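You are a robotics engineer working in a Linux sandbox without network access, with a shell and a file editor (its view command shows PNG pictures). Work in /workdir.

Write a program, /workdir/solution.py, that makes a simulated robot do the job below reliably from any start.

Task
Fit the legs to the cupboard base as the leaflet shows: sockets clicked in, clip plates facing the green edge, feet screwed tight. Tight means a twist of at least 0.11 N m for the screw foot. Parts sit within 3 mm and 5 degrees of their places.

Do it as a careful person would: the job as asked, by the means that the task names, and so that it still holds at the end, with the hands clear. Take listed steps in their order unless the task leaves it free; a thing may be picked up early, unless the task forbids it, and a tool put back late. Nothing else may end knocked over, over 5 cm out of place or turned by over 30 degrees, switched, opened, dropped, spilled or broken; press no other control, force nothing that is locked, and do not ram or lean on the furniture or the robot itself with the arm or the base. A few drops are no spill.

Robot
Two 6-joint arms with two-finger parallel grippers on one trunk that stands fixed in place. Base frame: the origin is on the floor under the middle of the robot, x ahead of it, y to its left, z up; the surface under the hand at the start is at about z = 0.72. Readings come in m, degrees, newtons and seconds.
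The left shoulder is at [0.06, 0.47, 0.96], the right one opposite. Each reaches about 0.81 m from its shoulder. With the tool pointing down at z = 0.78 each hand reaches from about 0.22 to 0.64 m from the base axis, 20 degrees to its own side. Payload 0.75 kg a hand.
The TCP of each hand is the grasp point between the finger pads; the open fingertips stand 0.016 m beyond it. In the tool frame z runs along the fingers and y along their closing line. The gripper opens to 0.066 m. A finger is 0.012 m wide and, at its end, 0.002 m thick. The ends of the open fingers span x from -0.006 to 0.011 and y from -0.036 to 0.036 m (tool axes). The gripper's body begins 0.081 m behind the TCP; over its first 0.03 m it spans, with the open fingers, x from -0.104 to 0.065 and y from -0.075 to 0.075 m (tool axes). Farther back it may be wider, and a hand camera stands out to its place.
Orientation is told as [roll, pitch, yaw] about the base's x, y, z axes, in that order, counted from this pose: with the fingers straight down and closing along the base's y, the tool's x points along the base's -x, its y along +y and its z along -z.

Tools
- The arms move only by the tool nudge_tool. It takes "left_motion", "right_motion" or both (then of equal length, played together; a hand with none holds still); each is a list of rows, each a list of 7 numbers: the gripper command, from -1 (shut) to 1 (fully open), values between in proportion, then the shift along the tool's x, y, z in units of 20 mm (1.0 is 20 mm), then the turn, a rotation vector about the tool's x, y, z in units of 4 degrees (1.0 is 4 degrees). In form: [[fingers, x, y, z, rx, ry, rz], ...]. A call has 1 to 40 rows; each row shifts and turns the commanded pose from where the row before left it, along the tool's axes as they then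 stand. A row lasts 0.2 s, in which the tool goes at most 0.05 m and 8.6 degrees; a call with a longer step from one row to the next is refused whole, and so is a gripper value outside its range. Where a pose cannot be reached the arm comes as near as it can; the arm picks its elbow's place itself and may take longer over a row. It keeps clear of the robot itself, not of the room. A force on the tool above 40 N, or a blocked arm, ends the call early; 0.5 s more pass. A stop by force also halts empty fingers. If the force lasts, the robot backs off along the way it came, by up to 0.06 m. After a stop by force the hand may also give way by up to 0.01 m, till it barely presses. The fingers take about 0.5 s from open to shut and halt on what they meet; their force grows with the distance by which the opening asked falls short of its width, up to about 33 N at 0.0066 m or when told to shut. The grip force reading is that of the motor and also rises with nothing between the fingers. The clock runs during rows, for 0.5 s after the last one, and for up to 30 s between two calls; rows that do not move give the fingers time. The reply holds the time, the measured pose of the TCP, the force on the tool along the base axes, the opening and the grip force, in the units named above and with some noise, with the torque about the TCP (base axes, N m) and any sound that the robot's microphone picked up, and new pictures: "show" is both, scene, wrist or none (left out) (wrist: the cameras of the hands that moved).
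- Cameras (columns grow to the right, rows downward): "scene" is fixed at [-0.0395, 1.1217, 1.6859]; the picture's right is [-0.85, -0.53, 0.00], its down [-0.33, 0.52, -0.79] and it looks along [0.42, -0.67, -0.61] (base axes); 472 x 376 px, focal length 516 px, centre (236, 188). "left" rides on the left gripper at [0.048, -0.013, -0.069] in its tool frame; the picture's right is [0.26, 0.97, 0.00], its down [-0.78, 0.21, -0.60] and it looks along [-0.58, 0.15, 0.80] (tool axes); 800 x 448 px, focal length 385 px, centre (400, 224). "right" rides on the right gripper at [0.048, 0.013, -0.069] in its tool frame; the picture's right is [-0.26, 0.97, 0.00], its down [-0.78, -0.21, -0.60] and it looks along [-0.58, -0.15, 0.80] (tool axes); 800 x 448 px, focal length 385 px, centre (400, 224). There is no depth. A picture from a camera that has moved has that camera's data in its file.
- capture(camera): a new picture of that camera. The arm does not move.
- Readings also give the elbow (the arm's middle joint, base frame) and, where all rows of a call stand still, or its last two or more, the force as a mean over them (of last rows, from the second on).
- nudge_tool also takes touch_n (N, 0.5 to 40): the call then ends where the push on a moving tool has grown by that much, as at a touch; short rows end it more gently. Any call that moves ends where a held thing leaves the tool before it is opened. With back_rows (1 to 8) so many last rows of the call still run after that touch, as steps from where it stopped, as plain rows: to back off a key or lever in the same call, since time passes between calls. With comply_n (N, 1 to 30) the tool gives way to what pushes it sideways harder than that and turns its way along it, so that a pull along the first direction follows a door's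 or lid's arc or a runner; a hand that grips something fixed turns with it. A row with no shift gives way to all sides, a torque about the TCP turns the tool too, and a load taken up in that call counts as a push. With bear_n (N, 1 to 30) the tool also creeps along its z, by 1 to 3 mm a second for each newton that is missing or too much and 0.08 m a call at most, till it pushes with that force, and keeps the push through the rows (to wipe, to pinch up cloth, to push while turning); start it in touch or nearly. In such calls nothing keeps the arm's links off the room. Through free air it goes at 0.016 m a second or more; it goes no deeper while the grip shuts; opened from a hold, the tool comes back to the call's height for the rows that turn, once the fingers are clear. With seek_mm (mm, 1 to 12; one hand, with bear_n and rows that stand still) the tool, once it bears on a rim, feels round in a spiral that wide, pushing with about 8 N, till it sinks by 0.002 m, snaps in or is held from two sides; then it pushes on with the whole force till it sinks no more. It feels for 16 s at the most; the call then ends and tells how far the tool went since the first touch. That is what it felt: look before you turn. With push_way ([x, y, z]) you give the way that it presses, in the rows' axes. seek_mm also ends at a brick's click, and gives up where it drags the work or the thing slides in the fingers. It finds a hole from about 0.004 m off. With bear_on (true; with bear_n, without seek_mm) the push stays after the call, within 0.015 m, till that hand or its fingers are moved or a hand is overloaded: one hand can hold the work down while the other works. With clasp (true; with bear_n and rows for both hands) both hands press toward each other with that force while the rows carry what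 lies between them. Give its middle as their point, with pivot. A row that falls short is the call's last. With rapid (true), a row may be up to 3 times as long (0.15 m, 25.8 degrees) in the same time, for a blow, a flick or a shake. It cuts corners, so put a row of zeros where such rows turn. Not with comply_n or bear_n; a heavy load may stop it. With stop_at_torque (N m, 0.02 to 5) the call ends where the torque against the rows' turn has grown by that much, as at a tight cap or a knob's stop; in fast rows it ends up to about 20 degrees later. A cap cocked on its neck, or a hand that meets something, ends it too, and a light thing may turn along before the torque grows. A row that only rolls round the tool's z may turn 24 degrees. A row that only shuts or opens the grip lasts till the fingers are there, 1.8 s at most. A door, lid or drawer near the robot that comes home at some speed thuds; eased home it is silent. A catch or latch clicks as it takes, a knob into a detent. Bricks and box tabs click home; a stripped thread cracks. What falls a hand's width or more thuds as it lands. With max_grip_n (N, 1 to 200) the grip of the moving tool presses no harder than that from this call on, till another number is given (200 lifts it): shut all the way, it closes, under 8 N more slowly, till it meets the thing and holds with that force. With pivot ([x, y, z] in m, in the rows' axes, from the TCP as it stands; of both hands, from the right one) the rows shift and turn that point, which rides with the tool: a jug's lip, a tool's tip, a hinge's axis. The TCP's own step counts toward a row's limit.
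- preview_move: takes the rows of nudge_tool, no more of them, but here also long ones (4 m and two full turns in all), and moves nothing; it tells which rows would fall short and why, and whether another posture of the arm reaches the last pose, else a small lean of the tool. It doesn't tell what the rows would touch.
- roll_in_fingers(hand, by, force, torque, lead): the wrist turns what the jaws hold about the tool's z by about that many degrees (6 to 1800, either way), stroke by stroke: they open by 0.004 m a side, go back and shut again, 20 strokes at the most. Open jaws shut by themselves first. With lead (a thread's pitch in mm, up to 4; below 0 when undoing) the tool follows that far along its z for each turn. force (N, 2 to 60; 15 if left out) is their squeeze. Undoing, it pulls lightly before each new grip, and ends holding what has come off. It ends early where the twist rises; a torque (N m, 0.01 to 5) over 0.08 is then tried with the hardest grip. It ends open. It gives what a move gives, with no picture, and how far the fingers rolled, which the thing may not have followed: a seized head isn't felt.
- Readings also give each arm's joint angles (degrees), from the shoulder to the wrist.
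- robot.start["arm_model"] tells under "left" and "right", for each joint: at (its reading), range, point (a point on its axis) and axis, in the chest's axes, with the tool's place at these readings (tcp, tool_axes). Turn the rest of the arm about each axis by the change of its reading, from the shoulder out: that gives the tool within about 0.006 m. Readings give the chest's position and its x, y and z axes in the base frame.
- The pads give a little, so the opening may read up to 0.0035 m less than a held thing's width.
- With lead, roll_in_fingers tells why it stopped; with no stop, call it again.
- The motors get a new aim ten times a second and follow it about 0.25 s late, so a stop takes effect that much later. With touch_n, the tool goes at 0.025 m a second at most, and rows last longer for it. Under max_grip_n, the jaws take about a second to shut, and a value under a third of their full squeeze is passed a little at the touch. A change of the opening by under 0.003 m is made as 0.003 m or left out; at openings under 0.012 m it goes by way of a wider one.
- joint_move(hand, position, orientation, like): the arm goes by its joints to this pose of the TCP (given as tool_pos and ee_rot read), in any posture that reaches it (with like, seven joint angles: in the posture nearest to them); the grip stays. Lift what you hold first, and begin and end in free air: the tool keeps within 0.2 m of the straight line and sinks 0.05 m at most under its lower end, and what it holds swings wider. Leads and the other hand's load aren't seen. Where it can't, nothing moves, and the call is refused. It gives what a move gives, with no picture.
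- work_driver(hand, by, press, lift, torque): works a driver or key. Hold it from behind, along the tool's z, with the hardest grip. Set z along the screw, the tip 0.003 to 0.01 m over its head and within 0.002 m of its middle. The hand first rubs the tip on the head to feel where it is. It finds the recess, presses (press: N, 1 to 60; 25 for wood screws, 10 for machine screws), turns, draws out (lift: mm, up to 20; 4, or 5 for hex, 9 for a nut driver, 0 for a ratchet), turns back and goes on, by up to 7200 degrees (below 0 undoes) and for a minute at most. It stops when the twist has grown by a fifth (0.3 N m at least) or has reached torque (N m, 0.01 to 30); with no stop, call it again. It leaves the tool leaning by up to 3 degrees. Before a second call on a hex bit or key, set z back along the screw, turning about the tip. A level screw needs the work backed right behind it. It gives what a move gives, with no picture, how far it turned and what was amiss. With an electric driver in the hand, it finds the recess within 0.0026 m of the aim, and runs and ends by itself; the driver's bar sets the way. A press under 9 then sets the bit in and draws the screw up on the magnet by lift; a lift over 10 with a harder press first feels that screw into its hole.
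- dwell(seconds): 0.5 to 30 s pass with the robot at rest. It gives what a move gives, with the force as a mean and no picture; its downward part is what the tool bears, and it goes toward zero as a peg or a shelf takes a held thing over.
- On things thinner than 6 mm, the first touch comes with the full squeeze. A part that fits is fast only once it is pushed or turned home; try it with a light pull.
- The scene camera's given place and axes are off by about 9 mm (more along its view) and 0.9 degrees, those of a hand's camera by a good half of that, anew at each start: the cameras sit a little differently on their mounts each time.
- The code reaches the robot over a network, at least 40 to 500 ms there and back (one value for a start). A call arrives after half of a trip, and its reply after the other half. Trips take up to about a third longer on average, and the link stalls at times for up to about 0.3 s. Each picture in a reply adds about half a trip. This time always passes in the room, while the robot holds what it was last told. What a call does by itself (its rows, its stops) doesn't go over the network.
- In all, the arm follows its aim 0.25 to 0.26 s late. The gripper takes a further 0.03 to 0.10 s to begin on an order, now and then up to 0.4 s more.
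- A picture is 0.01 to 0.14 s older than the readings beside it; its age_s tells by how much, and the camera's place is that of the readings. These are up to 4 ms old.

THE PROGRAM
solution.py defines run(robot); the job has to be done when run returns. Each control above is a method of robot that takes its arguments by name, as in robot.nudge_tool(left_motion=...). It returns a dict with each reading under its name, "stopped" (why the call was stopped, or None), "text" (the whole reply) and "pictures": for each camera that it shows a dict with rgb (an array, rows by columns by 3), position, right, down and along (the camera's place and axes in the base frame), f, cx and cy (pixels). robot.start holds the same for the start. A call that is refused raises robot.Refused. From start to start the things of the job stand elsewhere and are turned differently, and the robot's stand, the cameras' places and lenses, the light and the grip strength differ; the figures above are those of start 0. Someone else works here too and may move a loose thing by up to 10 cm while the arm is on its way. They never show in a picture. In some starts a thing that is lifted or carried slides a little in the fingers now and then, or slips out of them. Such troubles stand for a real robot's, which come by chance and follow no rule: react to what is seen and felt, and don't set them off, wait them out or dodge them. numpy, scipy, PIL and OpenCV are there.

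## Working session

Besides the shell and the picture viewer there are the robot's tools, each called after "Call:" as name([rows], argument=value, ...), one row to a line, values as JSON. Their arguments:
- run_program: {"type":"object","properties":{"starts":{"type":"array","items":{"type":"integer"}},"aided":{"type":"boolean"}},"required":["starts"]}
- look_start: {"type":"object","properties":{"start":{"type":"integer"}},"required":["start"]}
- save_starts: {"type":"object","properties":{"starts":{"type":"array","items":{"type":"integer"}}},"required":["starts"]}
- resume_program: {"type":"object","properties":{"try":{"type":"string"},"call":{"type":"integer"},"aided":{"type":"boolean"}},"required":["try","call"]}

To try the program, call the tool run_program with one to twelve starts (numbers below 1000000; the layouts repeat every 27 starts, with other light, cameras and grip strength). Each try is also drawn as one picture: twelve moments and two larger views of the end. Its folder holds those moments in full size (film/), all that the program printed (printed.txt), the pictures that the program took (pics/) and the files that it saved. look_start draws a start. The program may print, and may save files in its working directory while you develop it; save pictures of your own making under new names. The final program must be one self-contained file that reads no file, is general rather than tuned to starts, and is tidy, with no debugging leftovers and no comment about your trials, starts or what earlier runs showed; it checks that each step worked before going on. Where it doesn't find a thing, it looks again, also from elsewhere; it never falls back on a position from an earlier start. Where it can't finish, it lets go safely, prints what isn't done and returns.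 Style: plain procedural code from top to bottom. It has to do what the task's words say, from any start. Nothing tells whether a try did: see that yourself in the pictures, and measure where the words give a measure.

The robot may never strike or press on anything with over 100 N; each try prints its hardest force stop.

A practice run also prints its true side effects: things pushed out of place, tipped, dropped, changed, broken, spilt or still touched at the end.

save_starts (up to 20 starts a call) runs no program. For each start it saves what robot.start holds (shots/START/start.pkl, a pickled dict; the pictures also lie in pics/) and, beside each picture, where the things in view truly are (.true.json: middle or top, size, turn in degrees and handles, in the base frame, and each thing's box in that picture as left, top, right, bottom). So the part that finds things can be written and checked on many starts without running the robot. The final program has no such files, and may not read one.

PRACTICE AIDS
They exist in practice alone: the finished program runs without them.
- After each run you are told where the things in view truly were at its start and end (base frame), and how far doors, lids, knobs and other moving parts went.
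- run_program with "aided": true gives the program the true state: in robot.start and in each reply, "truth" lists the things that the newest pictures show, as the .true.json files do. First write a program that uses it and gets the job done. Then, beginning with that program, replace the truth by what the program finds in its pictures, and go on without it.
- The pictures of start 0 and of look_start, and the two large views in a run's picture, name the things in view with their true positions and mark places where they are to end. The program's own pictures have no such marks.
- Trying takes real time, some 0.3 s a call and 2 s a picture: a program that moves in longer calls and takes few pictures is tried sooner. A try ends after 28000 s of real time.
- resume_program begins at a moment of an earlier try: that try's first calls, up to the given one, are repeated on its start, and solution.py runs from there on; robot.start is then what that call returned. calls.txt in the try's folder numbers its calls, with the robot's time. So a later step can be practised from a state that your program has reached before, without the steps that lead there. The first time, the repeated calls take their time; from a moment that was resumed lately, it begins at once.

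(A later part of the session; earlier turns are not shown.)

```bash
cd /workdir && cat src/f_parts.py
```

```text
# ---------------------------------------------------------------- finding the parts

CELL = 0.003
RIM = 20
GRID = [np.arange(-0.33, 0.2, CELL), np.arange(-0.48, 0.48, CELL), np.arange(TABLE_Z, 0.85, CELL)]


def darkness(view):
    """1 where a pixel is as dark as the black parts, 0 where it is as light as the board."""
    if "dark" not in view:
        value = cv2.medianBlur(view["rgb"].max(axis=2), 5).astype(np.float32)
        usual = np.clip(np.median(value[view["hidden"] == 0]), 130, 185)
        view["dark"] = np.clip((0.68 - value / usual) / 0.16, 0, 1).astype(np.float32)
    return view["dark"]


def sweep(views):
    """Two volumes: the share of views in which a cell is dark, by its height over the ground under it,
    and how a cell stands out as a thin light line, by its height over the table."""
    xs, ys, zs = GRID
    sums = np.zeros((len(zs), len(xs), len(ys), 3), np.float32)
    for view in views:
        seen = (view["hidden"] == 0).astype(np.float32)
        layers = cv2.merge([seen, darkness(view) * seen, view["blue"] * seen])
        lens = np.array([[view["f"], 0, view["centre"][0]], [0, view["f"], view["centre"][1]], [0, 0, 1]])
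        for k, z in enumerate(zs):
            H = lens @ inverse(view["camera"])[:3] @ np.array([[0, CELL, xs[0]], [CELL, 0, ys[0]], [0, 0, z], [0, 0, 1]])
            depth = (H[2, 0] * np.arange(len(ys)) + H[2, 1] * np.arange(len(xs))[:, None] + H[2, 2]).astype(np.float32)
            weight = np.clip((0.62 - depth) / 0.3, 0, 1) * (depth > 0.05)
            sums[k] += cv2.warpPerspective(layers, H, depth.shape[::-1], flags=cv2.INTER_LINEAR | cv2.WARP_INVERSE_MAP) * weight[..., None]
    count = np.maximum(sums[..., 0], 1.2)
    blue = sums[..., 2] / count
    lines = np.array([cv2.morphologyEx(layer, cv2.MORPH_TOPHAT, np.ones((3, 3))) for layer in blue])
    ground = np.round((ground_under(block(xs, ys, (0,))) - TABLE_Z) / CELL).astype(int).reshape(len(xs), len(ys))
    dark = np.take_along_axis(sums[..., 1] / count, np.minimum(np.arange(32)[:, None, None] + ground, len(zs) - 1), axis=0)
    return [np.pad(volume, ((0, 0), (RIM, RIM), (RIM, RIM))) for volume in (dark, np.minimum(lines, 20) / 20)]


def gathered(volume, points, levels):
    """The volume's mean over a set of points, for the points set down on each cell of the given levels."""
    total = np.zeros((len(levels), volume.shape[1] - 2 * RIM, volume.shape[2] - 2 * RIM), np.float32)
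    for i, j, k in np.round(points / CELL).astype(int):
        total += volume[np.clip(levels + k, 0, len(volume) - 1), RIM + i:RIM + i + total.shape[1], RIM + j:RIM + j + total.shape[2]]
    return total / len(points)


def peaks(scored, levels, least, count):
    """The best poses, well apart, among pairs of a turned pose and its scores at each place."""
    best, which, turns = -np.inf, 0, []
    for T, scores in scored:
        which = np.where(scores > best, len(turns), which)
        best = np.maximum(best, scores)
        turns.append(T)
    found = []
    while len(found) < count and best.max() > least:
        k, i, j = np.unravel_index(best.argmax(), best.shape)
        found.append(shift(GRID[0][i], GRID[1][j], GRID[2][levels[k]]) @ turns[which[k, i, j]])
        best[:, max(i - 7, 0):i + 8, max(j - 7, 0):j + 8] = -1
    return found


def round_guesses(dark, kind, slant, sunk):
    """Where a black part may rest, leaning by slant: its inside is dark in all views, its surroundings are not."""
    points = block(*[np.arange(-0.036, 0.037, 0.006)] * 2, np.arange(sunk + 0.003, 0.1, 0.005))
    out = outside_by(kind, points)
    body, shell = points[out < -0.002], points[(out > 0.004) & (out < 0.009)]
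    body, shell = (some[np.linspace(0, len(some) - 1, 50).astype(int)] for some in (body, shell))
    level, scored = np.zeros(1, int), []
    for yaw in np.arange(0, 180 if kind == "tube" else 360, 15) * DEG if slant % 180 else (0,):
        T = turn_z(yaw) @ turn_y(slant * DEG) @ shift(*np.negative(MIDDLES[kind]))
        T[2, 3] -= lowest(kind, T) + sunk
        around = moved(T, shell)
        scored.append((T, 2 * gathered(dark, moved(T, body), level) - 1 - gathered(dark, around[around[:, 2] > 0.006], level)))
    return [shift(z=ground_under(moved(T, MIDDLES[kind])) - TABLE_Z) @ T for T in peaks(scored, level, 0.05, 18)]


def clip_guesses(lines, slant):
    """Where a clip may rest: the top faces of its ring and its plate show as thin light lines."""
    tops = np.vstack([arc(0.0185, 0.018), block((0.028,), np.linspace(-0.02, 0.02, 9), (0.026,))]) - (0, 0, 0.018)
    gaps = np.array([(0, 0, 0), (0.009, 0, 0), (-0.009, 0, 0), (0, 0.009, 0), (0, -0.009, 0), (-0.019, 0, 0)])
    levels = np.arange(5, 20)
    turns = [turn_z(toward) @ turn_y(slant * DEG) @ turn_z(yaw - toward)
             for toward in (np.arange(0, 360, 45) * DEG if slant else (0,)) for yaw in np.arange(0, 360, 20) * DEG]
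    scored = ((T @ shift(z=-0.018), gathered(lines, moved(T, tops), levels) - 0.5 * gathered(lines, moved(T, gaps), levels)) for T in turns)
    return peaks(scored, levels, 0.3, 4)


def round_outline(kind, view, T):
    """A round part's silhouette; from near by, also the rim of its bore and the outer edges of a tube's rings."""
    edges = [silhouette(view, T, PIECES[kind])]
    seen, eye = inverse(view["camera"]) @ T, (inverse(T) @ view["camera"])[:3, 3]
    if kind in BORES and length(eye - MIDDLES[kind]) < 0.2:
        radius, top = BORES[kind]
        if eye[2] - top > 0.1 * length(eye[:2]):
            edges.append(loop_edges(view, T, ring(radius, top)))
        if kind == "tube":
            for z, way in ((0.0758, -1), (0.0818, 1)):
                near_side = moved(turn_z(heading(eye) - 45 * DEG), ring(0.016, z)[:11])[::way]
                edges.append(along_edges(view, seen, near_side[:-1], near_side[1:]))
    points, outward = (np.vstack(column) for column in zip(*edges))
    placed = moved(T, points)
    shown = placed[:, 2] > ground_under(placed) + 0.002
    return points[shown], outward[shown], np.ones(shown.sum())


def clip_outline(view, T):
    """The edges of a clip's top faces, which from afar are light lines; from near by, also its plate's silhouette."""
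    seen, eye = inverse(view["camera"]) @ T, (inverse(T) @ view["camera"])[:3, 3]
    points, outward = loop_edges(view, T, np.vstack([arc(0.0205, 0.018), arc(0.0165, 0.018)[::-1]]))
    shown = (points[:, 0] > -0.013) & ((points[:, 0] < 0.018) | (np.abs(points[:, 1]) > 0.0095))
    if eye[0] > 0.026:
        shown &= sample(widened(paint(view, T, [CLIP_PLATE]), 2), pixels(view, moved(seen, points))) == 0
    edges = [(points[shown], outward[shown]), loop_edges(view, T, CLIP_PLATE[[1, 5, 7, 3]])]
    if length(eye) < 0.2:
        points, outward = silhouette(view, T, PIECES["clip"])
        shown = (points[:, 0] > 0.0259) & (points[:, 2] < 0.025)
        edges.append((points[shown], outward[shown]))
    points, outward = (np.vstack(column) for column in zip(*edges))
    return points, outward, np.full(len(points), 0 if length(eye) < 0.2 else -1)


def hiding(view, parts):
    """The view with the given parts left out of account."""
    mask = np.zeros_like(view["hidden"])
    for part in parts:
        paint(view, part["pose"], PIECES[part["kind"]], mask)
    return dict(view, hidden=view["hidden"] | widened(mask, 3))


# What may explain a picture of the panel, from the usual to the rare: the joints' unread play and the panel's slide,
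# with how far to seek its edges, and how many of their points must be found.
SURPRISES = [(0.04 * DEG, 0.2 * MM, (8, 4, 2, 2), 60, 0.6), (0.3 * DEG, 0.5 * MM, (12, 6, 3, 2, 2), 80, 0.7),
             (0.3 * DEG, 8 * MM, (30, 16, 8, 4, 2, 2), 110, 0.8)]


def sight(job, arm, view):
    """Let what a view shows of the panel improve the arm's model: for good, and a little more for this posture alone."""
    arm["model"] = arm["lasting"]
    renew(arm, view)
    slopes, shown = camera_slopes(arm, view["q"]), hiding(view, job["parts"])
    shoves = np.zeros((18, 3))
    shoves[[6, 7, 0, 6, 7], [0, 1, 2, 2, 2]] = 1, 1, 4, -4 * arm["model"][7], 4 * arm["model"][6]
    for play, slide, reaches, least, share in SURPRISES:
        doubt, passing = arm["doubt"] + shoves @ shoves.T * slide ** 2, np.diag(np.r_[np.full(6, play ** 2), np.zeros(12)])
        spread = slopes @ (doubt + passing) @ slopes.T + spread_of(0.2 * MM, 0.03 * DEG)
        found = sight_panel(shown, panel_outline, 4 * spread + spread_of(1 * MM, 0.2 * DEG), reaches)
        miss, weight = to_step(inverse(view["camera"]) @ found["camera"]), blurred(found["known"], spread)
        if found["on_edge"] > least and found["share"] > share and miss @ weight @ miss < 20:
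            arm["lasting"] = arm["lasting"] + doubt @ slopes.T @ weight @ miss
            arm["model"] = arm["lasting"] + passing @ slopes.T @ weight @ miss
            arm["doubt"] = doubt - doubt @ slopes.T @ weight @ slopes @ doubt
            break
    renew(arm, view)
    return view


def views_of(views, point, most=8):
    """The nearest views that show a point."""
    near = []
    for view in views:
        here = moved(inverse(view["camera"]), point)
        at = pixels(view, here)[None]
        if here[2] > 0.03 and inside(view, at, 15)[0] and sample(view["hidden"], at)[0] == 0:
            near.append((length(here), view))
    return [view for _, view in sorted(near, key=lambda pair: pair[0])[:most]]


def fit_part(views, kind, T, spread, reaches, frame=None):
    """Fit a part's outline to the views. Its "worth" is high where the outline lies on edges and nothing gainsays it."""
    frame = shift(*moved(T, MIDDLES[kind])) if frame is None else frame
    outline = clip_outline if kind == "clip" else partial(round_outline, kind)
    found = fit(views, frame, inverse(frame) @ T, outline, spread, reaches, "blue" if kind == "clip" else "tone")
    found["worth"] = found["share"] * min(1, found["in_sight"] / 60)
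    if kind != "clip":
        light = 0
        for view in views:
            points, outward, _ = outline(view, found["pose"])
            at = pixels(view, moved(inverse(view["camera"]) @ found["pose"], points)) - 3 * outward
            matt = (points[:, 2] < 0.044) | (kind != "foot")
            light += (matt & inside(view, at) & (sample(view["hidden"], at) == 0) & (sample(darkness(view), at) < 0.3)).sum()
        found["worth"] -= light / max(found["in_sight"], 1)
    return found


def ringed_end_up(views, T):
    """A tube's pose with z toward the end that bears the light rings."""
    marks = []
    for view in views:
        eye = (inverse(T) @ view["camera"])[:2, 3]
        line = block(*(eye / length(eye) * 0.016)[:, None], np.arange(-3, 89) * MM)
        grey = sample(view["grey"], pixels(view, moved(inverse(view["camera"]) @ T, line)))
        ends = np.array([grey[:24], grey[::-1][:24]])
        floor = np.maximum(np.minimum.accumulate(ends, axis=1), np.minimum.accumulate(ends[:, ::-1], axis=1)[:, ::-1])
        marks.append((ends - floor).max(axis=1))
    low_end, high_end = np.median(marks, axis=0)
    return (T @ shift(z=0.085) @ turn_y(np.pi) if low_end > high_end + 8 else T), np.median(marks, axis=0)


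def clashes(kind, T, parts):
    here = moved(T, MIDDLES[kind])
    return any(length((here - middle(part))[:2]) < 0.028 for part in parts)


def missing(job, kind):
    return COUNTS[kind] - sum(part["kind"] == kind for part in job["parts"])


def new_part(kind, T, leg=None):
    return {"kind": kind, "pose": T, "leg": leg, "fast": False, "failed": [], "waiting": False}


def on_leg(job, kind, leg):
    return next((part for part in job["parts"] if part["kind"] == kind and part["leg"] == leg), None)


def way_in(job, kind, leg):
    """A part's poses where it first meets a leg and where it comes to rest, on the axis of what carries it."""
    height, slide, carrier = SEATS[kind]
    axis = on_leg(job, carrier, leg)["pose"] if carrier else shift(*HOLES[leg])
    return [shift(*moved(axis, (0, 0, PANEL_Z + z - axis[2, 3]))[:2], PANEL_Z + z) @ turn_z(np.pi) for z in (height + slide, height)]


def detect_on_legs(job, views):
    """Add to the known parts those that have been lost from sight, but sit on a leg."""
    for kind, leg in STEPS:
        carrier = SEATS[kind][2]
        if missing(job, kind) and not on_leg(job, kind, leg) and (not carrier or on_leg(job, carrier, leg)):
            part = new_part(kind, way_in(job, kind, leg)[1], leg)
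            shown = views_of(views, middle(part))
            if len(shown) > 1 and sight_resting(job, shown, part, least=0.58):
                job["parts"].append(part)


def detect(job, views):
    """Add to the known parts those that the views show; standing ones are sought first."""
    dark, lines = sweep(views)
    for rests, slants, spread, least in ((STANDING, (0,), spread_of((6 * MM, 6 * MM, 2 * MM), (1 * DEG, 1 * DEG, 8 * DEG)), 0.72),
                                         (STANDING + FALLEN, (0, 20, 38), spread_of(6 * MM, 8 * DEG), 0.45)):
        guesses = []
        if any(missing(job, kind) for kind in DRUMS):
            guesses += [(rest[0], T) for rest in rests for T in round_guesses(dark, *rest)]
        if missing(job, "clip"):
            guesses += [("clip", T) for slant in slants for T in clip_guesses(lines, slant)]
        tried = []
        for kind, T in guesses:
            near = views_of(views, moved(T, MIDDLES[kind]))
            if len(near) >= 2 and not clashes(kind, T, job["parts"]):
                near = [hiding(view, job["parts"]) for view in near]
                found = fit_part(near, kind, T, spread, (9, 5, 3))
                if found["worth"] > 0.3:
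                    tried.append((fit_part(near, kind, found["pose"], spread, (5, 3, 3)), kind, near))
        taken = list(job["parts"])
        for found, kind, near in sorted(tried, key=lambda one: -one[0]["worth"]):
            T = ringed_end_up(near, found["pose"])[0] if kind == "tube" else found["pose"]
            if found["worth"] > least and not clashes(kind, T, taken):
                taken.append(new_part(kind, T))
                job["parts"] += taken[-1:] if missing(job, kind) else []


def in_the_way(job, part):
    """The parts that may hide a part. A clip on a leg lies in front of its socket and of its tube's lower half."""
    others = [other for other in job["parts"] if other is not part]
    if part["kind"] != "clip" or part["leg"] is None:
        return others
    return ([other for other in others if other["leg"] != part["leg"] or other["kind"] == "foot"]
            + [dict(on_leg(job, "tube", part["leg"]), kind="tube over clip")])


def sight_part(job, views, part, starts, spread, frame=None, least=0.45):
    """Correct a part's pose from views of it, trying from several poses; False if they don't show it there."""
    views, best = [hiding(view, in_the_way(job, part)) for view in views], {"worth": least}
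    for T in starts:
        found = fit_part(views, part["kind"], T, spread, (16, 10, 5, 3, 2), frame)
        best = found if found["worth"] > best["worth"] + 0.02 else best
        if best["worth"] > 0.85:
            break
    part["pose"] = best.get("pose", part["pose"])
    return "pose" in best


def sight_resting(job, views, part, least=0.45):
    """As sight_part, for a part that is loose on the bench or sits on a leg."""
    starts = [shift(z=z * MM) @ part["pose"] for z in (0, 4, -4)]
    if part["leg"] is None:
        tilt = 1.5 * DEG if lean(part["pose"]) < 8 * DEG else 5 * DEG
        return sight_part(job, views, part, starts, spread_of((5 * MM, 5 * MM, 2 * MM), (tilt, tilt, 8 * DEG)))
    if part["kind"] == "clip":
        starts += [part["pose"] @ turn_z(turn * DEG) for turn in (12, -12, 24, -24, 36, -36)]
    spread = spread_of((0.6 * MM, 0.6 * MM, 3 * MM), (2.5 * DEG, 2.5 * DEG, 8 * DEG))
    return sight_part(job, views, part, starts, spread, shift(*HOLES[part["leg"]]), least)


def forget(job, part):
    job["parts"] = [other for other in job["parts"] if other is not part]


SURVEY_LOOKS = [((-0.14, 0.27), 0.33, -35, 0), ((0.05, 0.25), 0.3, -25, 5), ((-0.14, 0.25), 0.33, 45, 0), ((0.04, 0.24), 0.3, 40, 5),
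                ((-0.17, 0.05), 0.33, 35, 0), ((-0.17, 0.05), 0.33, -25, -8), ((-0.14, -0.15), 0.36, -10, 20)]
WIDER_LOOKS = [((0.05, 0.4), 0.3, 0, 10), ((-0.1, 0.4), 0.3, -40, 0), ((-0.24, 0.36), 0.3, 20, -15), ((-0.25, 0.22), 0.3, -30, -15),
               ((-0.25, 0.1), 0.3, 10, -15), ((-0.25, -0.02), 0.3, -20, -5), ((-0.05, 0.18), 0.28, 0, 0), ((0.08, 0.05), 0.3, 10, 25)]


def looks_with(job, arm, looks):
    """Views from a list of looks that are told for the left arm, and mirrored for the right."""
    return [sight(job, arm, view) for (x, y), distance, turn, tilt in looks
            for view in look(job, arm, (x, y * SIDE[arm["hand"]], 0.77), distance, turn, tilt)]


def search(job, near=None, views=()):
    """Look for the parts that are missing: first round a place, then over the whole bench. True if all are known."""
    views = list(views)
    rounds = [[(hand, looks) for hand in HANDS] for looks in (SURVEY_LOOKS, WIDER_LOOKS)]
    if near is not None:
        rounds.insert(0, [(hand, [((near[0], near[1] * SIDE[hand]), 0.34, turn, tilt) for turn, tilt in ((-40, 0), (0, 15), (45, 0))])
                          for hand in HANDS if near[1] * SIDE[hand] > -0.12])
    for one in rounds:
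        for hand, looks in one:
            views += looks_with(job, job[hand], looks)
        for part in job["parts"]:
            shown = views_of(views, middle(part))
            if part["leg"] is None and len(shown) > 2 and not sight_resting(job, shown, part):
                forget(job, part)
        detect_on_legs(job, views)
        detect(job, views)
        if not any(missing(job, kind) for kind in COUNTS):
            return True
    return False
```

```bash
cd /workdir && cat src/g_plan.py src/h_work.py
```

```text
# ---------------------------------------------------------------- choosing grasps and ways

# For each kind: the height on its axis at which it is gripped, its width there, and the opening that goes round it.
GRIPS = {"socket": (0.034, 0.04, 0.06), "tube": (0.062, 0.032, 0.052), "clip": (0.014, 0.041, 0.064), "foot": (0.04, 0.05, 0.066)}
MAP_CELL, MAP_CORNER, MAP_SIZE = 0.002, np.array([-0.6, -0.8]), (480, 800)
MARGINS = ((0.01, 0.0), (0.006, 0.7), (0.004, 2.0), (0.0, 8.0))
RELAY_SPOTS = [(-0.03, 0), (-0.09, 0), (0.02, 0), (-0.04, 0.05), (-0.04, -0.05), (-0.215, 0), (-0.215, 0.08), (-0.215, -0.08),
               (-0.215, 0.16), (-0.215, -0.16), (-0.08, 0.21), (-0.08, -0.21)]


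def spaced(low, high):
    return np.linspace(low, high, int(np.ceil((high - low) / 0.012)) + 1)


def shell_points(xs, ys, zs):
    points = block(spaced(*xs), spaced(*ys), spaced(*zs))
    return points[((points == points.min(axis=0)) | (points == points.max(axis=0))).any(axis=1)]


BODY_POINTS = np.vstack([shell_points((-0.036, 0.036), (-0.078, 0.078), (-0.12, -0.078)),
                         shell_points((-0.106, 0.067), (-0.036, 0.036), (-0.14, -0.078)),
                         shell_points((0.032, 0.068), (-0.034, 0.034), (-0.08, -0.06)),
                         shell_points((-0.04, 0.04), (-0.04, 0.04), (-0.23, -0.14))])


def hand_points(opening):
    pieces = finger_pieces(opening)
    blades = [piece[:4] + share * (piece[4:] - piece[:4]) for piece in pieces[::3] for share in np.linspace(0, 1, 14)]
    return np.vstack([BODY_POINTS, *pieces, *blades, *[(blade[:2] + blade[2:]) / 2 for blade in blades]])


def terrain(job, without=None):
    """Maps of how high things stand, widened by several margins. Behind the board and at the robot it keeps well clear."""
    if "bare" not in job:
        points = block(*[MAP_CORNER[i] + MAP_CELL * np.arange(MAP_SIZE[i]) for i in (0, 1)], (0,)).reshape(*MAP_SIZE, 3)
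        x, y = points[..., 0], points[..., 1]
        job["bare"] = np.max([ground_under(points), np.minimum(TABLE_Z + 2.2 * (x - 0.165), 0.98),
                              0.79 * ((x > 0.04) & (y < -0.385)), 0.78 * (x < job["right"]["model"][6] + 0.14)], axis=0).astype(np.float32)
    heights = job["bare"].copy()
    pieces = [moved(part["pose"], piece) for part in job["parts"] if part is not without for piece in PIECES[part["kind"]]]
    for piece in sorted(pieces, key=lambda points: points[:, 2].max()):
        cells = np.round((piece[:, :2] - MAP_CORNER) / MAP_CELL).astype(np.int32)
        cv2.fillConvexPoly(heights, cv2.convexHull(cells[:, ::-1].copy()), float(piece[:, 2].max()))
    return [widened(heights, round(margin / MAP_CELL)) + margin / 4 for margin, _ in MARGINS]


def heights_at(heights, points):
    i, j = np.clip(np.round((points[:, :2] - MAP_CORNER) / MAP_CELL).astype(int), 0, np.array(MAP_SIZE) - 1).T
    return heights[i, j]


def crowding(maps, points):
    """The cost of how near the points come to things; endless where they are inside."""
    for heights, (_, cost) in zip(maps, MARGINS):
        if (points[:, 2] > heights_at(heights, points)).all():
            return cost
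    return np.inf


def strain(q):
    """The cost of a posture that is twisted, stooping, or near a straight elbow or wrist."""
    if not within_limits(q):
        return np.inf
    shoulder, elbow, roll, wrist, twist = q[1:] / DEG
    near_limits = np.maximum(0, [(shoulder - 62) / 3, (shoulder - 65) / 1.4, (40 - elbow) / 14, (33 - elbow) / 3, (35 - wrist) / 12])
    return length([*near_limits, roll / 60, twist / 130]) ** 2


def cheapest(arm, maps, points, tools, rise=0.04):
    """Of several tool poses the one that is easiest to reach and roomiest, with its cost."""
    best = (np.inf, None)
    costs = [strain(joints_for(arm["model"], tool)) for tool in tools]
    for index in np.argsort(costs):
        cost, tool = costs[index], tools[index]
        if cost >= best[0]:
            break
        if all(within_limits(joints_for(arm["model"], near)) for near in (shift(z=rise) @ tool, backed_off(arm, tool))):
            cost += crowding(maps, moved(tool, points))
            best = min(best, (cost, tool), key=lambda pair: pair[0])
    return best


def swept_points(kind):
    """The open hand on its way in along the fingers."""
    points = hand_points(GRIPS[kind][2])
    return np.vstack([points - (0, 0, back) for back in (0, BACK_OFF / 2, BACK_OFF)])


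def grasps(kind):
    """The tool's poses in a part's frame, each with a cost. A grip by the very fingertips reaches a little farther."""
    if kind == "clip":
        choices = [(toward + side, tilt, higher, 0, (side / 20) ** 2 + (tilt / 15) ** 2 + higher * 400) for toward in (0, 180)
                   for side in (-16, 0, 16) for tilt in range(-30, 31, 10) for higher in (0, 0.004)]
    else:
        choices = [(0, tilt, 0, 0, (tilt / 40) ** 2) for tilt in np.arange(-140, 141, 5)]
        choices += [(0, tilt, higher, short, (tilt / 40) ** 2 + cost) for tilt in np.arange(45, 61, 2.5) if kind != "foot"
                    for higher, short, cost in ((0.002, 0.005, 3), (0.004, 0.007, 10))]
    return [(shift(z=GRIPS[kind][0] + higher) @ aimed(toward * DEG, tilt * DEG) @ shift(*-PAD) @ shift(z=-short), cost)
            for toward, tilt, higher, short, cost in choices]


def spun(kind, T, grasp, step=10):
    """The tool's poses for one grasp on a part; round parts can be gripped from any side that keeps the jaws level."""
    if kind == "clip":
        tools = [T @ grasp]
    else:
        T = T @ turn_z(heading(T[2, :2]) - heading(grasp[:3, 1]) + np.pi / 2)
        tools = [T @ turn_z(spin * DEG) @ grasp for spin in (range(0, 360, step) if abs(T[2, 2]) > 0.97 else (0, 180))]
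    return [tool for tool in tools if tool[2, 2] < -0.45]


def options(job, maps, kind, T, keys=None):
    """For each hand and grasp with which a part at T can be taken or put: the cost and the tool's pose."""
    found, points, choices = {}, swept_points(kind), grasps(kind)
    for hand, index in product(HANDS, range(len(choices))) if keys is None else keys:
        if length(T[:3, 3] - job[hand]["model"][6:9]) < 0.83:
            cost, tool = cheapest(job[hand], maps, points, spun(kind, T, choices[index][0]))
            if cost < np.inf:
                found[hand, index] = (cost + choices[index][1] / 2, tool)
    return found


def best_link(taking, putting, failed=()):
    """The cheapest hand and grasp that serves at both ends; those that have failed are shunned."""
    return min(((taking[key][0] + putting[key][0] + 2 * len(failed) + 3 * failed.count(key), key) for key in taking if key in putting),
               default=(np.inf, None))


def relay_poses(job, kind, slant):
    """Free, level places on which a part can be set down."""
    places = []
    for x, y in RELAY_SPOTS:
        if all(length(middle(part)[:2] - (x, y)) > 0.07 for part in job["parts"]):
            for yaw in range(0, 360, 60) if kind == "clip" or slant else (0,):
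                T = turn_z(yaw * DEG) @ turn_y(slant * DEG) @ shift(*np.negative(MIDDLES[kind]))
                places.append(shift(x, y, ground_under(np.array([x, y, 0])) - lowest(kind, T)) @ T)
    return places


def plan_move(job, kind, goal):
    """Which loose part to take and how. Where no single grasp brings one to the goal, "relay" is where to set it down first."""
    loose = [part for part in job["parts"] if part["kind"] == kind and part["leg"] is None]
    maps = terrain(job)
    putting = options(job, maps, kind, goal)
    plans = []

    def consider(takings, place, ends, extra):
        for part, taking in zip(loose, takings):
            cost, key = best_link(taking, ends, part["failed"])
            if key:
                plans.append({"cost": cost + extra + part["waiting"] * (-3 if place is None else 3), "part": part, "key": key,
                              "grasp": inverse(part["pose"]) @ taking[key][1], "relay": place})

    consider([options(job, terrain(job, part), kind, part["pose"], putting) for part in loose], None, putting, 0)
    if putting and min((plan["cost"] for plan in plans), default=np.inf) > 9:
        takings = [options(job, terrain(job, part), kind, part["pose"]) for part in loose]
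        keys = set(putting).union(*takings)
        for slant in [0] + [rest[1] for rest in FALLEN if rest[0] == kind and 60 < rest[1] < 120]:
            for place in relay_poses(job, kind, slant) if not (slant and plans) else ():
                there = options(job, maps, kind, place, keys)
                consider(takings, place, there, 4 + min(best_link(there, putting)[0], 50))
    return min(plans, key=lambda plan: plan["cost"], default=None)


def travel(job, arm, q, stride=0.03, **options):
    """Go to a posture by the lowest way that clears everything."""
    if q is not PARKED:
        park(job, job[OTHER[arm["hand"]]])
    if "guess" not in arm:
        return follow(job, arm, [q], **options)
    points = hand_points(arm["opening"])
    if arm["part"]:
        points = np.vstack([points, moved(arm["held"], np.vstack(PIECES[arm["part"]["kind"]]))])
    heights = terrain(job, arm["part"])[0]
    start, end = tool_of(arm), true_tool(arm["model"], q)
    for z in np.arange(0.8, 1.05, 0.02):
        up, down = (in_reach(arm, shift(z=max(z - T[2, 3], 0)) @ T) for T in (start, end))
        passed = np.vstack([moved(true_tool(arm["model"], up + share * (down - up)), points) for share in np.linspace(0, 1, 25)])
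        if (passed[:, 2] > heights_at(heights, passed) + (0.035 if arm["part"] else 0.025)).all():
            break
    path = [up] * bool(z > start[2, 3]) + [down] * bool(z > end[2, 3])
    return follow(job, arm, path + [q], stride, **options)


# ---------------------------------------------------------------- taking and putting parts

HOVER = 0.03
GAP = 0.004
PECKS = np.vstack([np.zeros((2, 3)), ring(1.6 * MM, 0, 4)[[0, 2, 1, 3]], ring(2.8 * MM, 0, 7)])
PRESSES = {"socket": (10, 14, 18, 21, 24, 24, 27, 27, 30, 30, 33, 33, 36), "tube": (3, 6, 9, 12, 15), "clip": (3, 6, 9, 12, 15), "foot": (3, 5)}


def fresh_view(job, arm):
    return sight(job, arm, view_from(job, arm))


def look_again(job, arm, part):
    """Correct a part's pose from two sides; False if the pictures don't show it."""
    views = [sight(job, arm, view) for turn in (-30, 30) for view in look(job, arm, middle(part), 0.24, turn, 10)]
    return sight_resting(job, views, part)


def find_again(job, arm, part):
    """Look for a part that the last picture didn't show at its place: from two more sides, then all about."""
    carries = part["leg"] is not None and any(SEATS[other["kind"]][2] == part["kind"] for other in job["parts"] if other["leg"] == part["leg"])
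    if not look_again(job, arm, part) and not carries and not (part["fast"] and part["kind"] == "socket"):
        forget(job, part)
        search(job, middle(part))


def holding(arm):
    return arm["opening"] > 0.014


def take_hold(job, arm, part, grasp):
    """Come up to a part, look at it, and shut the fingers on it. False where it isn't there or isn't gripped."""
    _, width, opening = GRIPS[part["kind"]]
    restate_aim(job, arm)
    arm["grip"] = grip_for(opening)
    if not travel(job, arm, in_reach(arm, backed_off(arm, part["pose"] @ grasp)), show="wrist"):
        return False
    if not sight_resting(job, [fresh_view(job, arm)], part):
        find_again(job, arm, part)
        return False
    tool = part["pose"] @ grasp
    near = tool @ shift(z=-0.035)
    there = (follow(job, arm, straight(arm, near), stride=0.008, learn=True) and settle(job, arm, near, within=4 * MM)
             and follow(job, arm, straight(arm, tool), stride=0.006) and length(miss_of(arm, tool)) < 0.009)
    if there:
        settle(job, arm, tool, within=1.5 * MM, tries=2)
        set_fingers(job, arm, 0)
    if not there or not width - 0.008 < arm["opening"] < width + 0.004:
        draw_back(job, arm, opening)
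        find_again(job, arm, part)
        return False
    held = inverse(tool_of(arm)) @ part["pose"]
    arm.update(part=part, held=shift(y=-moved(held, (0, 0, GRIPS[part["kind"]][0]))[1]) @ held)
    return True


def draw_back(job, arm, opening):
    """Open the fingers, and draw them back to where the camera sees what they held."""
    ease(job, arm)
    arm["part"] = None
    set_fingers(job, arm, opening)
    return follow(job, arm, straight(arm, backed_off(arm, tool_of(arm))), stride=0.012, show="wrist")


def let_go(job, arm, place):
    """Release the held part, and see whether it has come to rest at its place."""
    part = arm["part"]
    clear = draw_back(job, arm, GRIPS[part["kind"]][2])
    part["pose"] = shift(z=place[2, 3] - part["pose"][2, 3]) @ part["pose"]
    if not clear or not sight_resting(job, [fresh_view(job, arm)], part):
        find_again(job, arm, part)


def sight_held(job, arm):
    """Correct how the part lies in the fingers from the newest picture; it may have slid or swung between them."""
    view = fresh_view(job, arm)
    pads = tool_of(arm) @ shift(*PAD)
    starts = [shift(z=-slid * MM) @ pads @ turn_y(swung * DEG) @ shift(*-PAD) @ arm["held"]
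              for swung in (0, -15, 15) for slid in (0, 4, 8, 12, 16, 20, 25, -4)]
    if sight_part(job, [view], arm["part"], starts, spread_of((4 * MM, 0.8 * MM, 4 * MM), (2 * DEG, 7 * DEG, 2 * DEG)), pads):
        arm["held"] = inverse(tool_of(arm)) @ arm["part"]["pose"]


def carry_to(job, arm, T, stride, **options):
    """Take the held part straight to a pose."""
    return follow(job, arm, straight(arm, T @ inverse(arm["held"])), stride, **options) and holding(arm)


def lift(job, arm):
    """Raise the held part in short steps, so that it doesn't jam in a holder. Where it sticks, ease off and pull harder."""
    part, start, pull = arm["part"], arm["part"]["pose"], 0
    depth = max(0.0, ground_under(middle(part)) - lowest(part["kind"], start))
    risen = 0.0
    while risen < depth + 2 * MM:
        if pull > 12 or not carry_to(job, arm, shift(z=risen + 0.009) @ start, 0.004, force=(0, 0, pull)):
            return False
        before, risen = risen, part["pose"][2, 3] - start[2, 3]
        if risen < before + 2 * MM:
            ease(job, arm)
            pull += 2
    return carry_to(job, arm, shift(z=depth + 0.02) @ start, 0.008)


def best_tool(job, arm, goal):
    """The cost and the tool's pose for bringing the held part to a goal."""
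    kind = arm["part"]["kind"]
    return cheapest(arm, terrain(job, arm["part"]), swept_points(kind), spun(kind, goal, inverse(arm["held"])))


def hover_over(job, arm, goal, rise):
    """Carry the held part to above a goal and look at it there. Returns the goal, spun as the hand will have it."""
    for _ in range(3):
        tool = best_tool(job, arm, goal)[1]
        if tool is None or not travel(job, arm, in_reach(arm, shift(z=rise + HOVER) @ tool), show="wrist") or not holding(arm):
            return None
        spun_goal = tool @ arm["held"]
        sight_held(job, arm)
        if within_limits(joints_for(arm["model"], spun_goal @ inverse(arm["held"]))):
            return spun_goal
    return None


def set_down(job, arm, place):
    place = hover_over(job, arm, place, 0)
    if place is None or not carry_to(job, arm, shift(z=GAP) @ place, 0.008):
        return False
    settle(job, arm, shift(z=GAP) @ place @ inverse(arm["held"]), within=2 * MM, tries=2)
    carry_to(job, arm, shift(z=-2 * MM) @ place, 0.003)
    arm["part"]["waiting"] = True
    let_go(job, arm, place)
    return True


def set_aside(job, arm):
    """Put the held part down on a free place: upright if that can be done, else as it hangs in the fingers."""
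    kind = arm["part"]["kind"]
    spots = relay_poses(job, kind, 0)
    places = sorted(spots, key=lambda T: best_tool(job, arm, T)[0])[:2]
    for spot, tilt in product(spots, (20 * DEG, 0, 45 * DEG)):
        T = aimed(heading(spot[:3, 3] - arm["model"][6:9]), tilt) @ arm["held"]
        places.append(shift(*(moved(spot, MIDDLES[kind]) - moved(T, MIDDLES[kind]))[:2], lowest(kind, spot) - lowest(kind, T)) @ T)
    return any(holding(arm) and set_down(job, arm, place) for place in places)


def press_home(job, arm, seat):
    """Press the held part down ever harder, steering the fingers to stay over its seat: a socket till it clicks.
    A shoulder near its stop can bear only so much, and less still if the hand is steered outward."""
    part, tool, aside = arm["part"], seat @ inverse(arm["held"]), np.zeros(2)
    outward = turn_z(arm["q"][0] + arm["model"][0])[:2, 0]
    for force in PRESSES[part["kind"]]:
        miss = miss_of(arm, tool)
        if part["fast"] if part["kind"] == "socket" else miss[2] < 2 * MM:
            break
        aside = np.clip(aside - 1.2 * miss[:2], -0.008, 0.008)
        if arm["q"][1] > 64 * DEG:
            aside -= outward * max(0, aside @ outward - 1 * MM)
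        q = in_reach(arm, shift(*aside, miss[2] - 1 * MM) @ tool)
        per_newton = push_offsets(arm, q, (0, 0, -1))
        borne = (AIM_HIGH - q + resting_error(arm, q, -SHOULDER_DOWN))[1] / per_newton[1]
        drive(job, arm, [q - resting_error(arm, q, SHOULDER_DOWN) + per_newton * min(force, borne)], 0.012)


def put_on_leg(job, arm, leg):
    """Lower the held part into its seat. Where it lands on the rim, lift it, look, and try a little to one side."""
    part, kind = arm["part"], arm["part"]["kind"]
    mouth, seat = way_in(job, kind, leg)
    spun_seat = hover_over(job, arm, seat, SEATS[kind][1])
    if spun_seat is None:
        return False
    mouth[:3, :3] = seat[:3, :3] = spun_seat[:3, :3]
    for aside in PECKS:
        over = shift(*aside) @ mouth
        if not carry_to(job, arm, shift(z=GAP) @ over, 0.006, learn=True):
            return False
        settle(job, arm, shift(z=GAP) @ over @ inverse(arm["held"]), arm["held"][:3, 3], within=0.7 * MM)
        carry_to(job, arm, shift(z=-0.012 if kind == "socket" else -0.009) @ over, 0.004)
        if holding(arm) and part["pose"][2, 3] < mouth[2, 3] - (2.5 if kind == "socket" else 4) * MM:
            break
        if not carry_to(job, arm, shift(z=0.012) @ over, 0.008, show="wrist"):
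            return False
        sight_held(job, arm)
    else:
        return False
    if kind != "socket":
        carry_to(job, arm, seat, 0.006)
    press_home(job, arm, seat)
    part["leg"] = leg
    let_go(job, arm, seat)
    return True


def bring(job, kind, leg):
    """Take a loose part to its leg, or to a place from which it can be taken there."""
    plan = plan_move(job, kind, way_in(job, kind, leg)[1])
    if plan is None:
        search(job)
        return
    arm, part = job[plan["key"][0]], plan["part"]
    if take_hold(job, arm, part, plan["grasp"]):
        start = part["pose"]
        if not lift(job, arm):
            let_go(job, arm, start)
        elif put_on_leg(job, arm, leg) if plan["relay"] is None else set_down(job, arm, plan["relay"]):
            return
        elif not set_aside(job, arm):
            arm["part"] = None
            forget(job, part)
            search(job, middle(part))
    part["failed"].append(plan["key"])


def put_right(job, part):
    """Grip a part that isn't home on its leg, turn it as it should be, and press it down."""
    kind, seat = part["kind"], way_in(job, part["kind"], part["leg"])[1]
    maps = terrain(job, part)
    taking = options(job, maps, kind, part["pose"])
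    key = best_link(taking, options(job, maps, kind, seat, taking), part["failed"])[1]
    if key is None:
        return
    part["failed"].append(key)
    arm = job[key[0]]
    if take_hold(job, arm, part, inverse(part["pose"]) @ taking[key][1]):
        if kind == "clip":
            turned = shift(*part["pose"][:3, 3]) @ turn_z(np.pi)
            for _ in range(3):
                if abs(wrapped(heading(part["pose"][:3, 0]) - np.pi)) > 0.7 * DEG:
                    carry_to(job, arm, turned, 0.006)
        else:
            seat = seat @ turn_z(heading((inverse(seat) @ part["pose"])[:3, 0]))
        press_home(job, arm, seat)
        let_go(job, arm, seat)
        restate_aim(job, arm)
```

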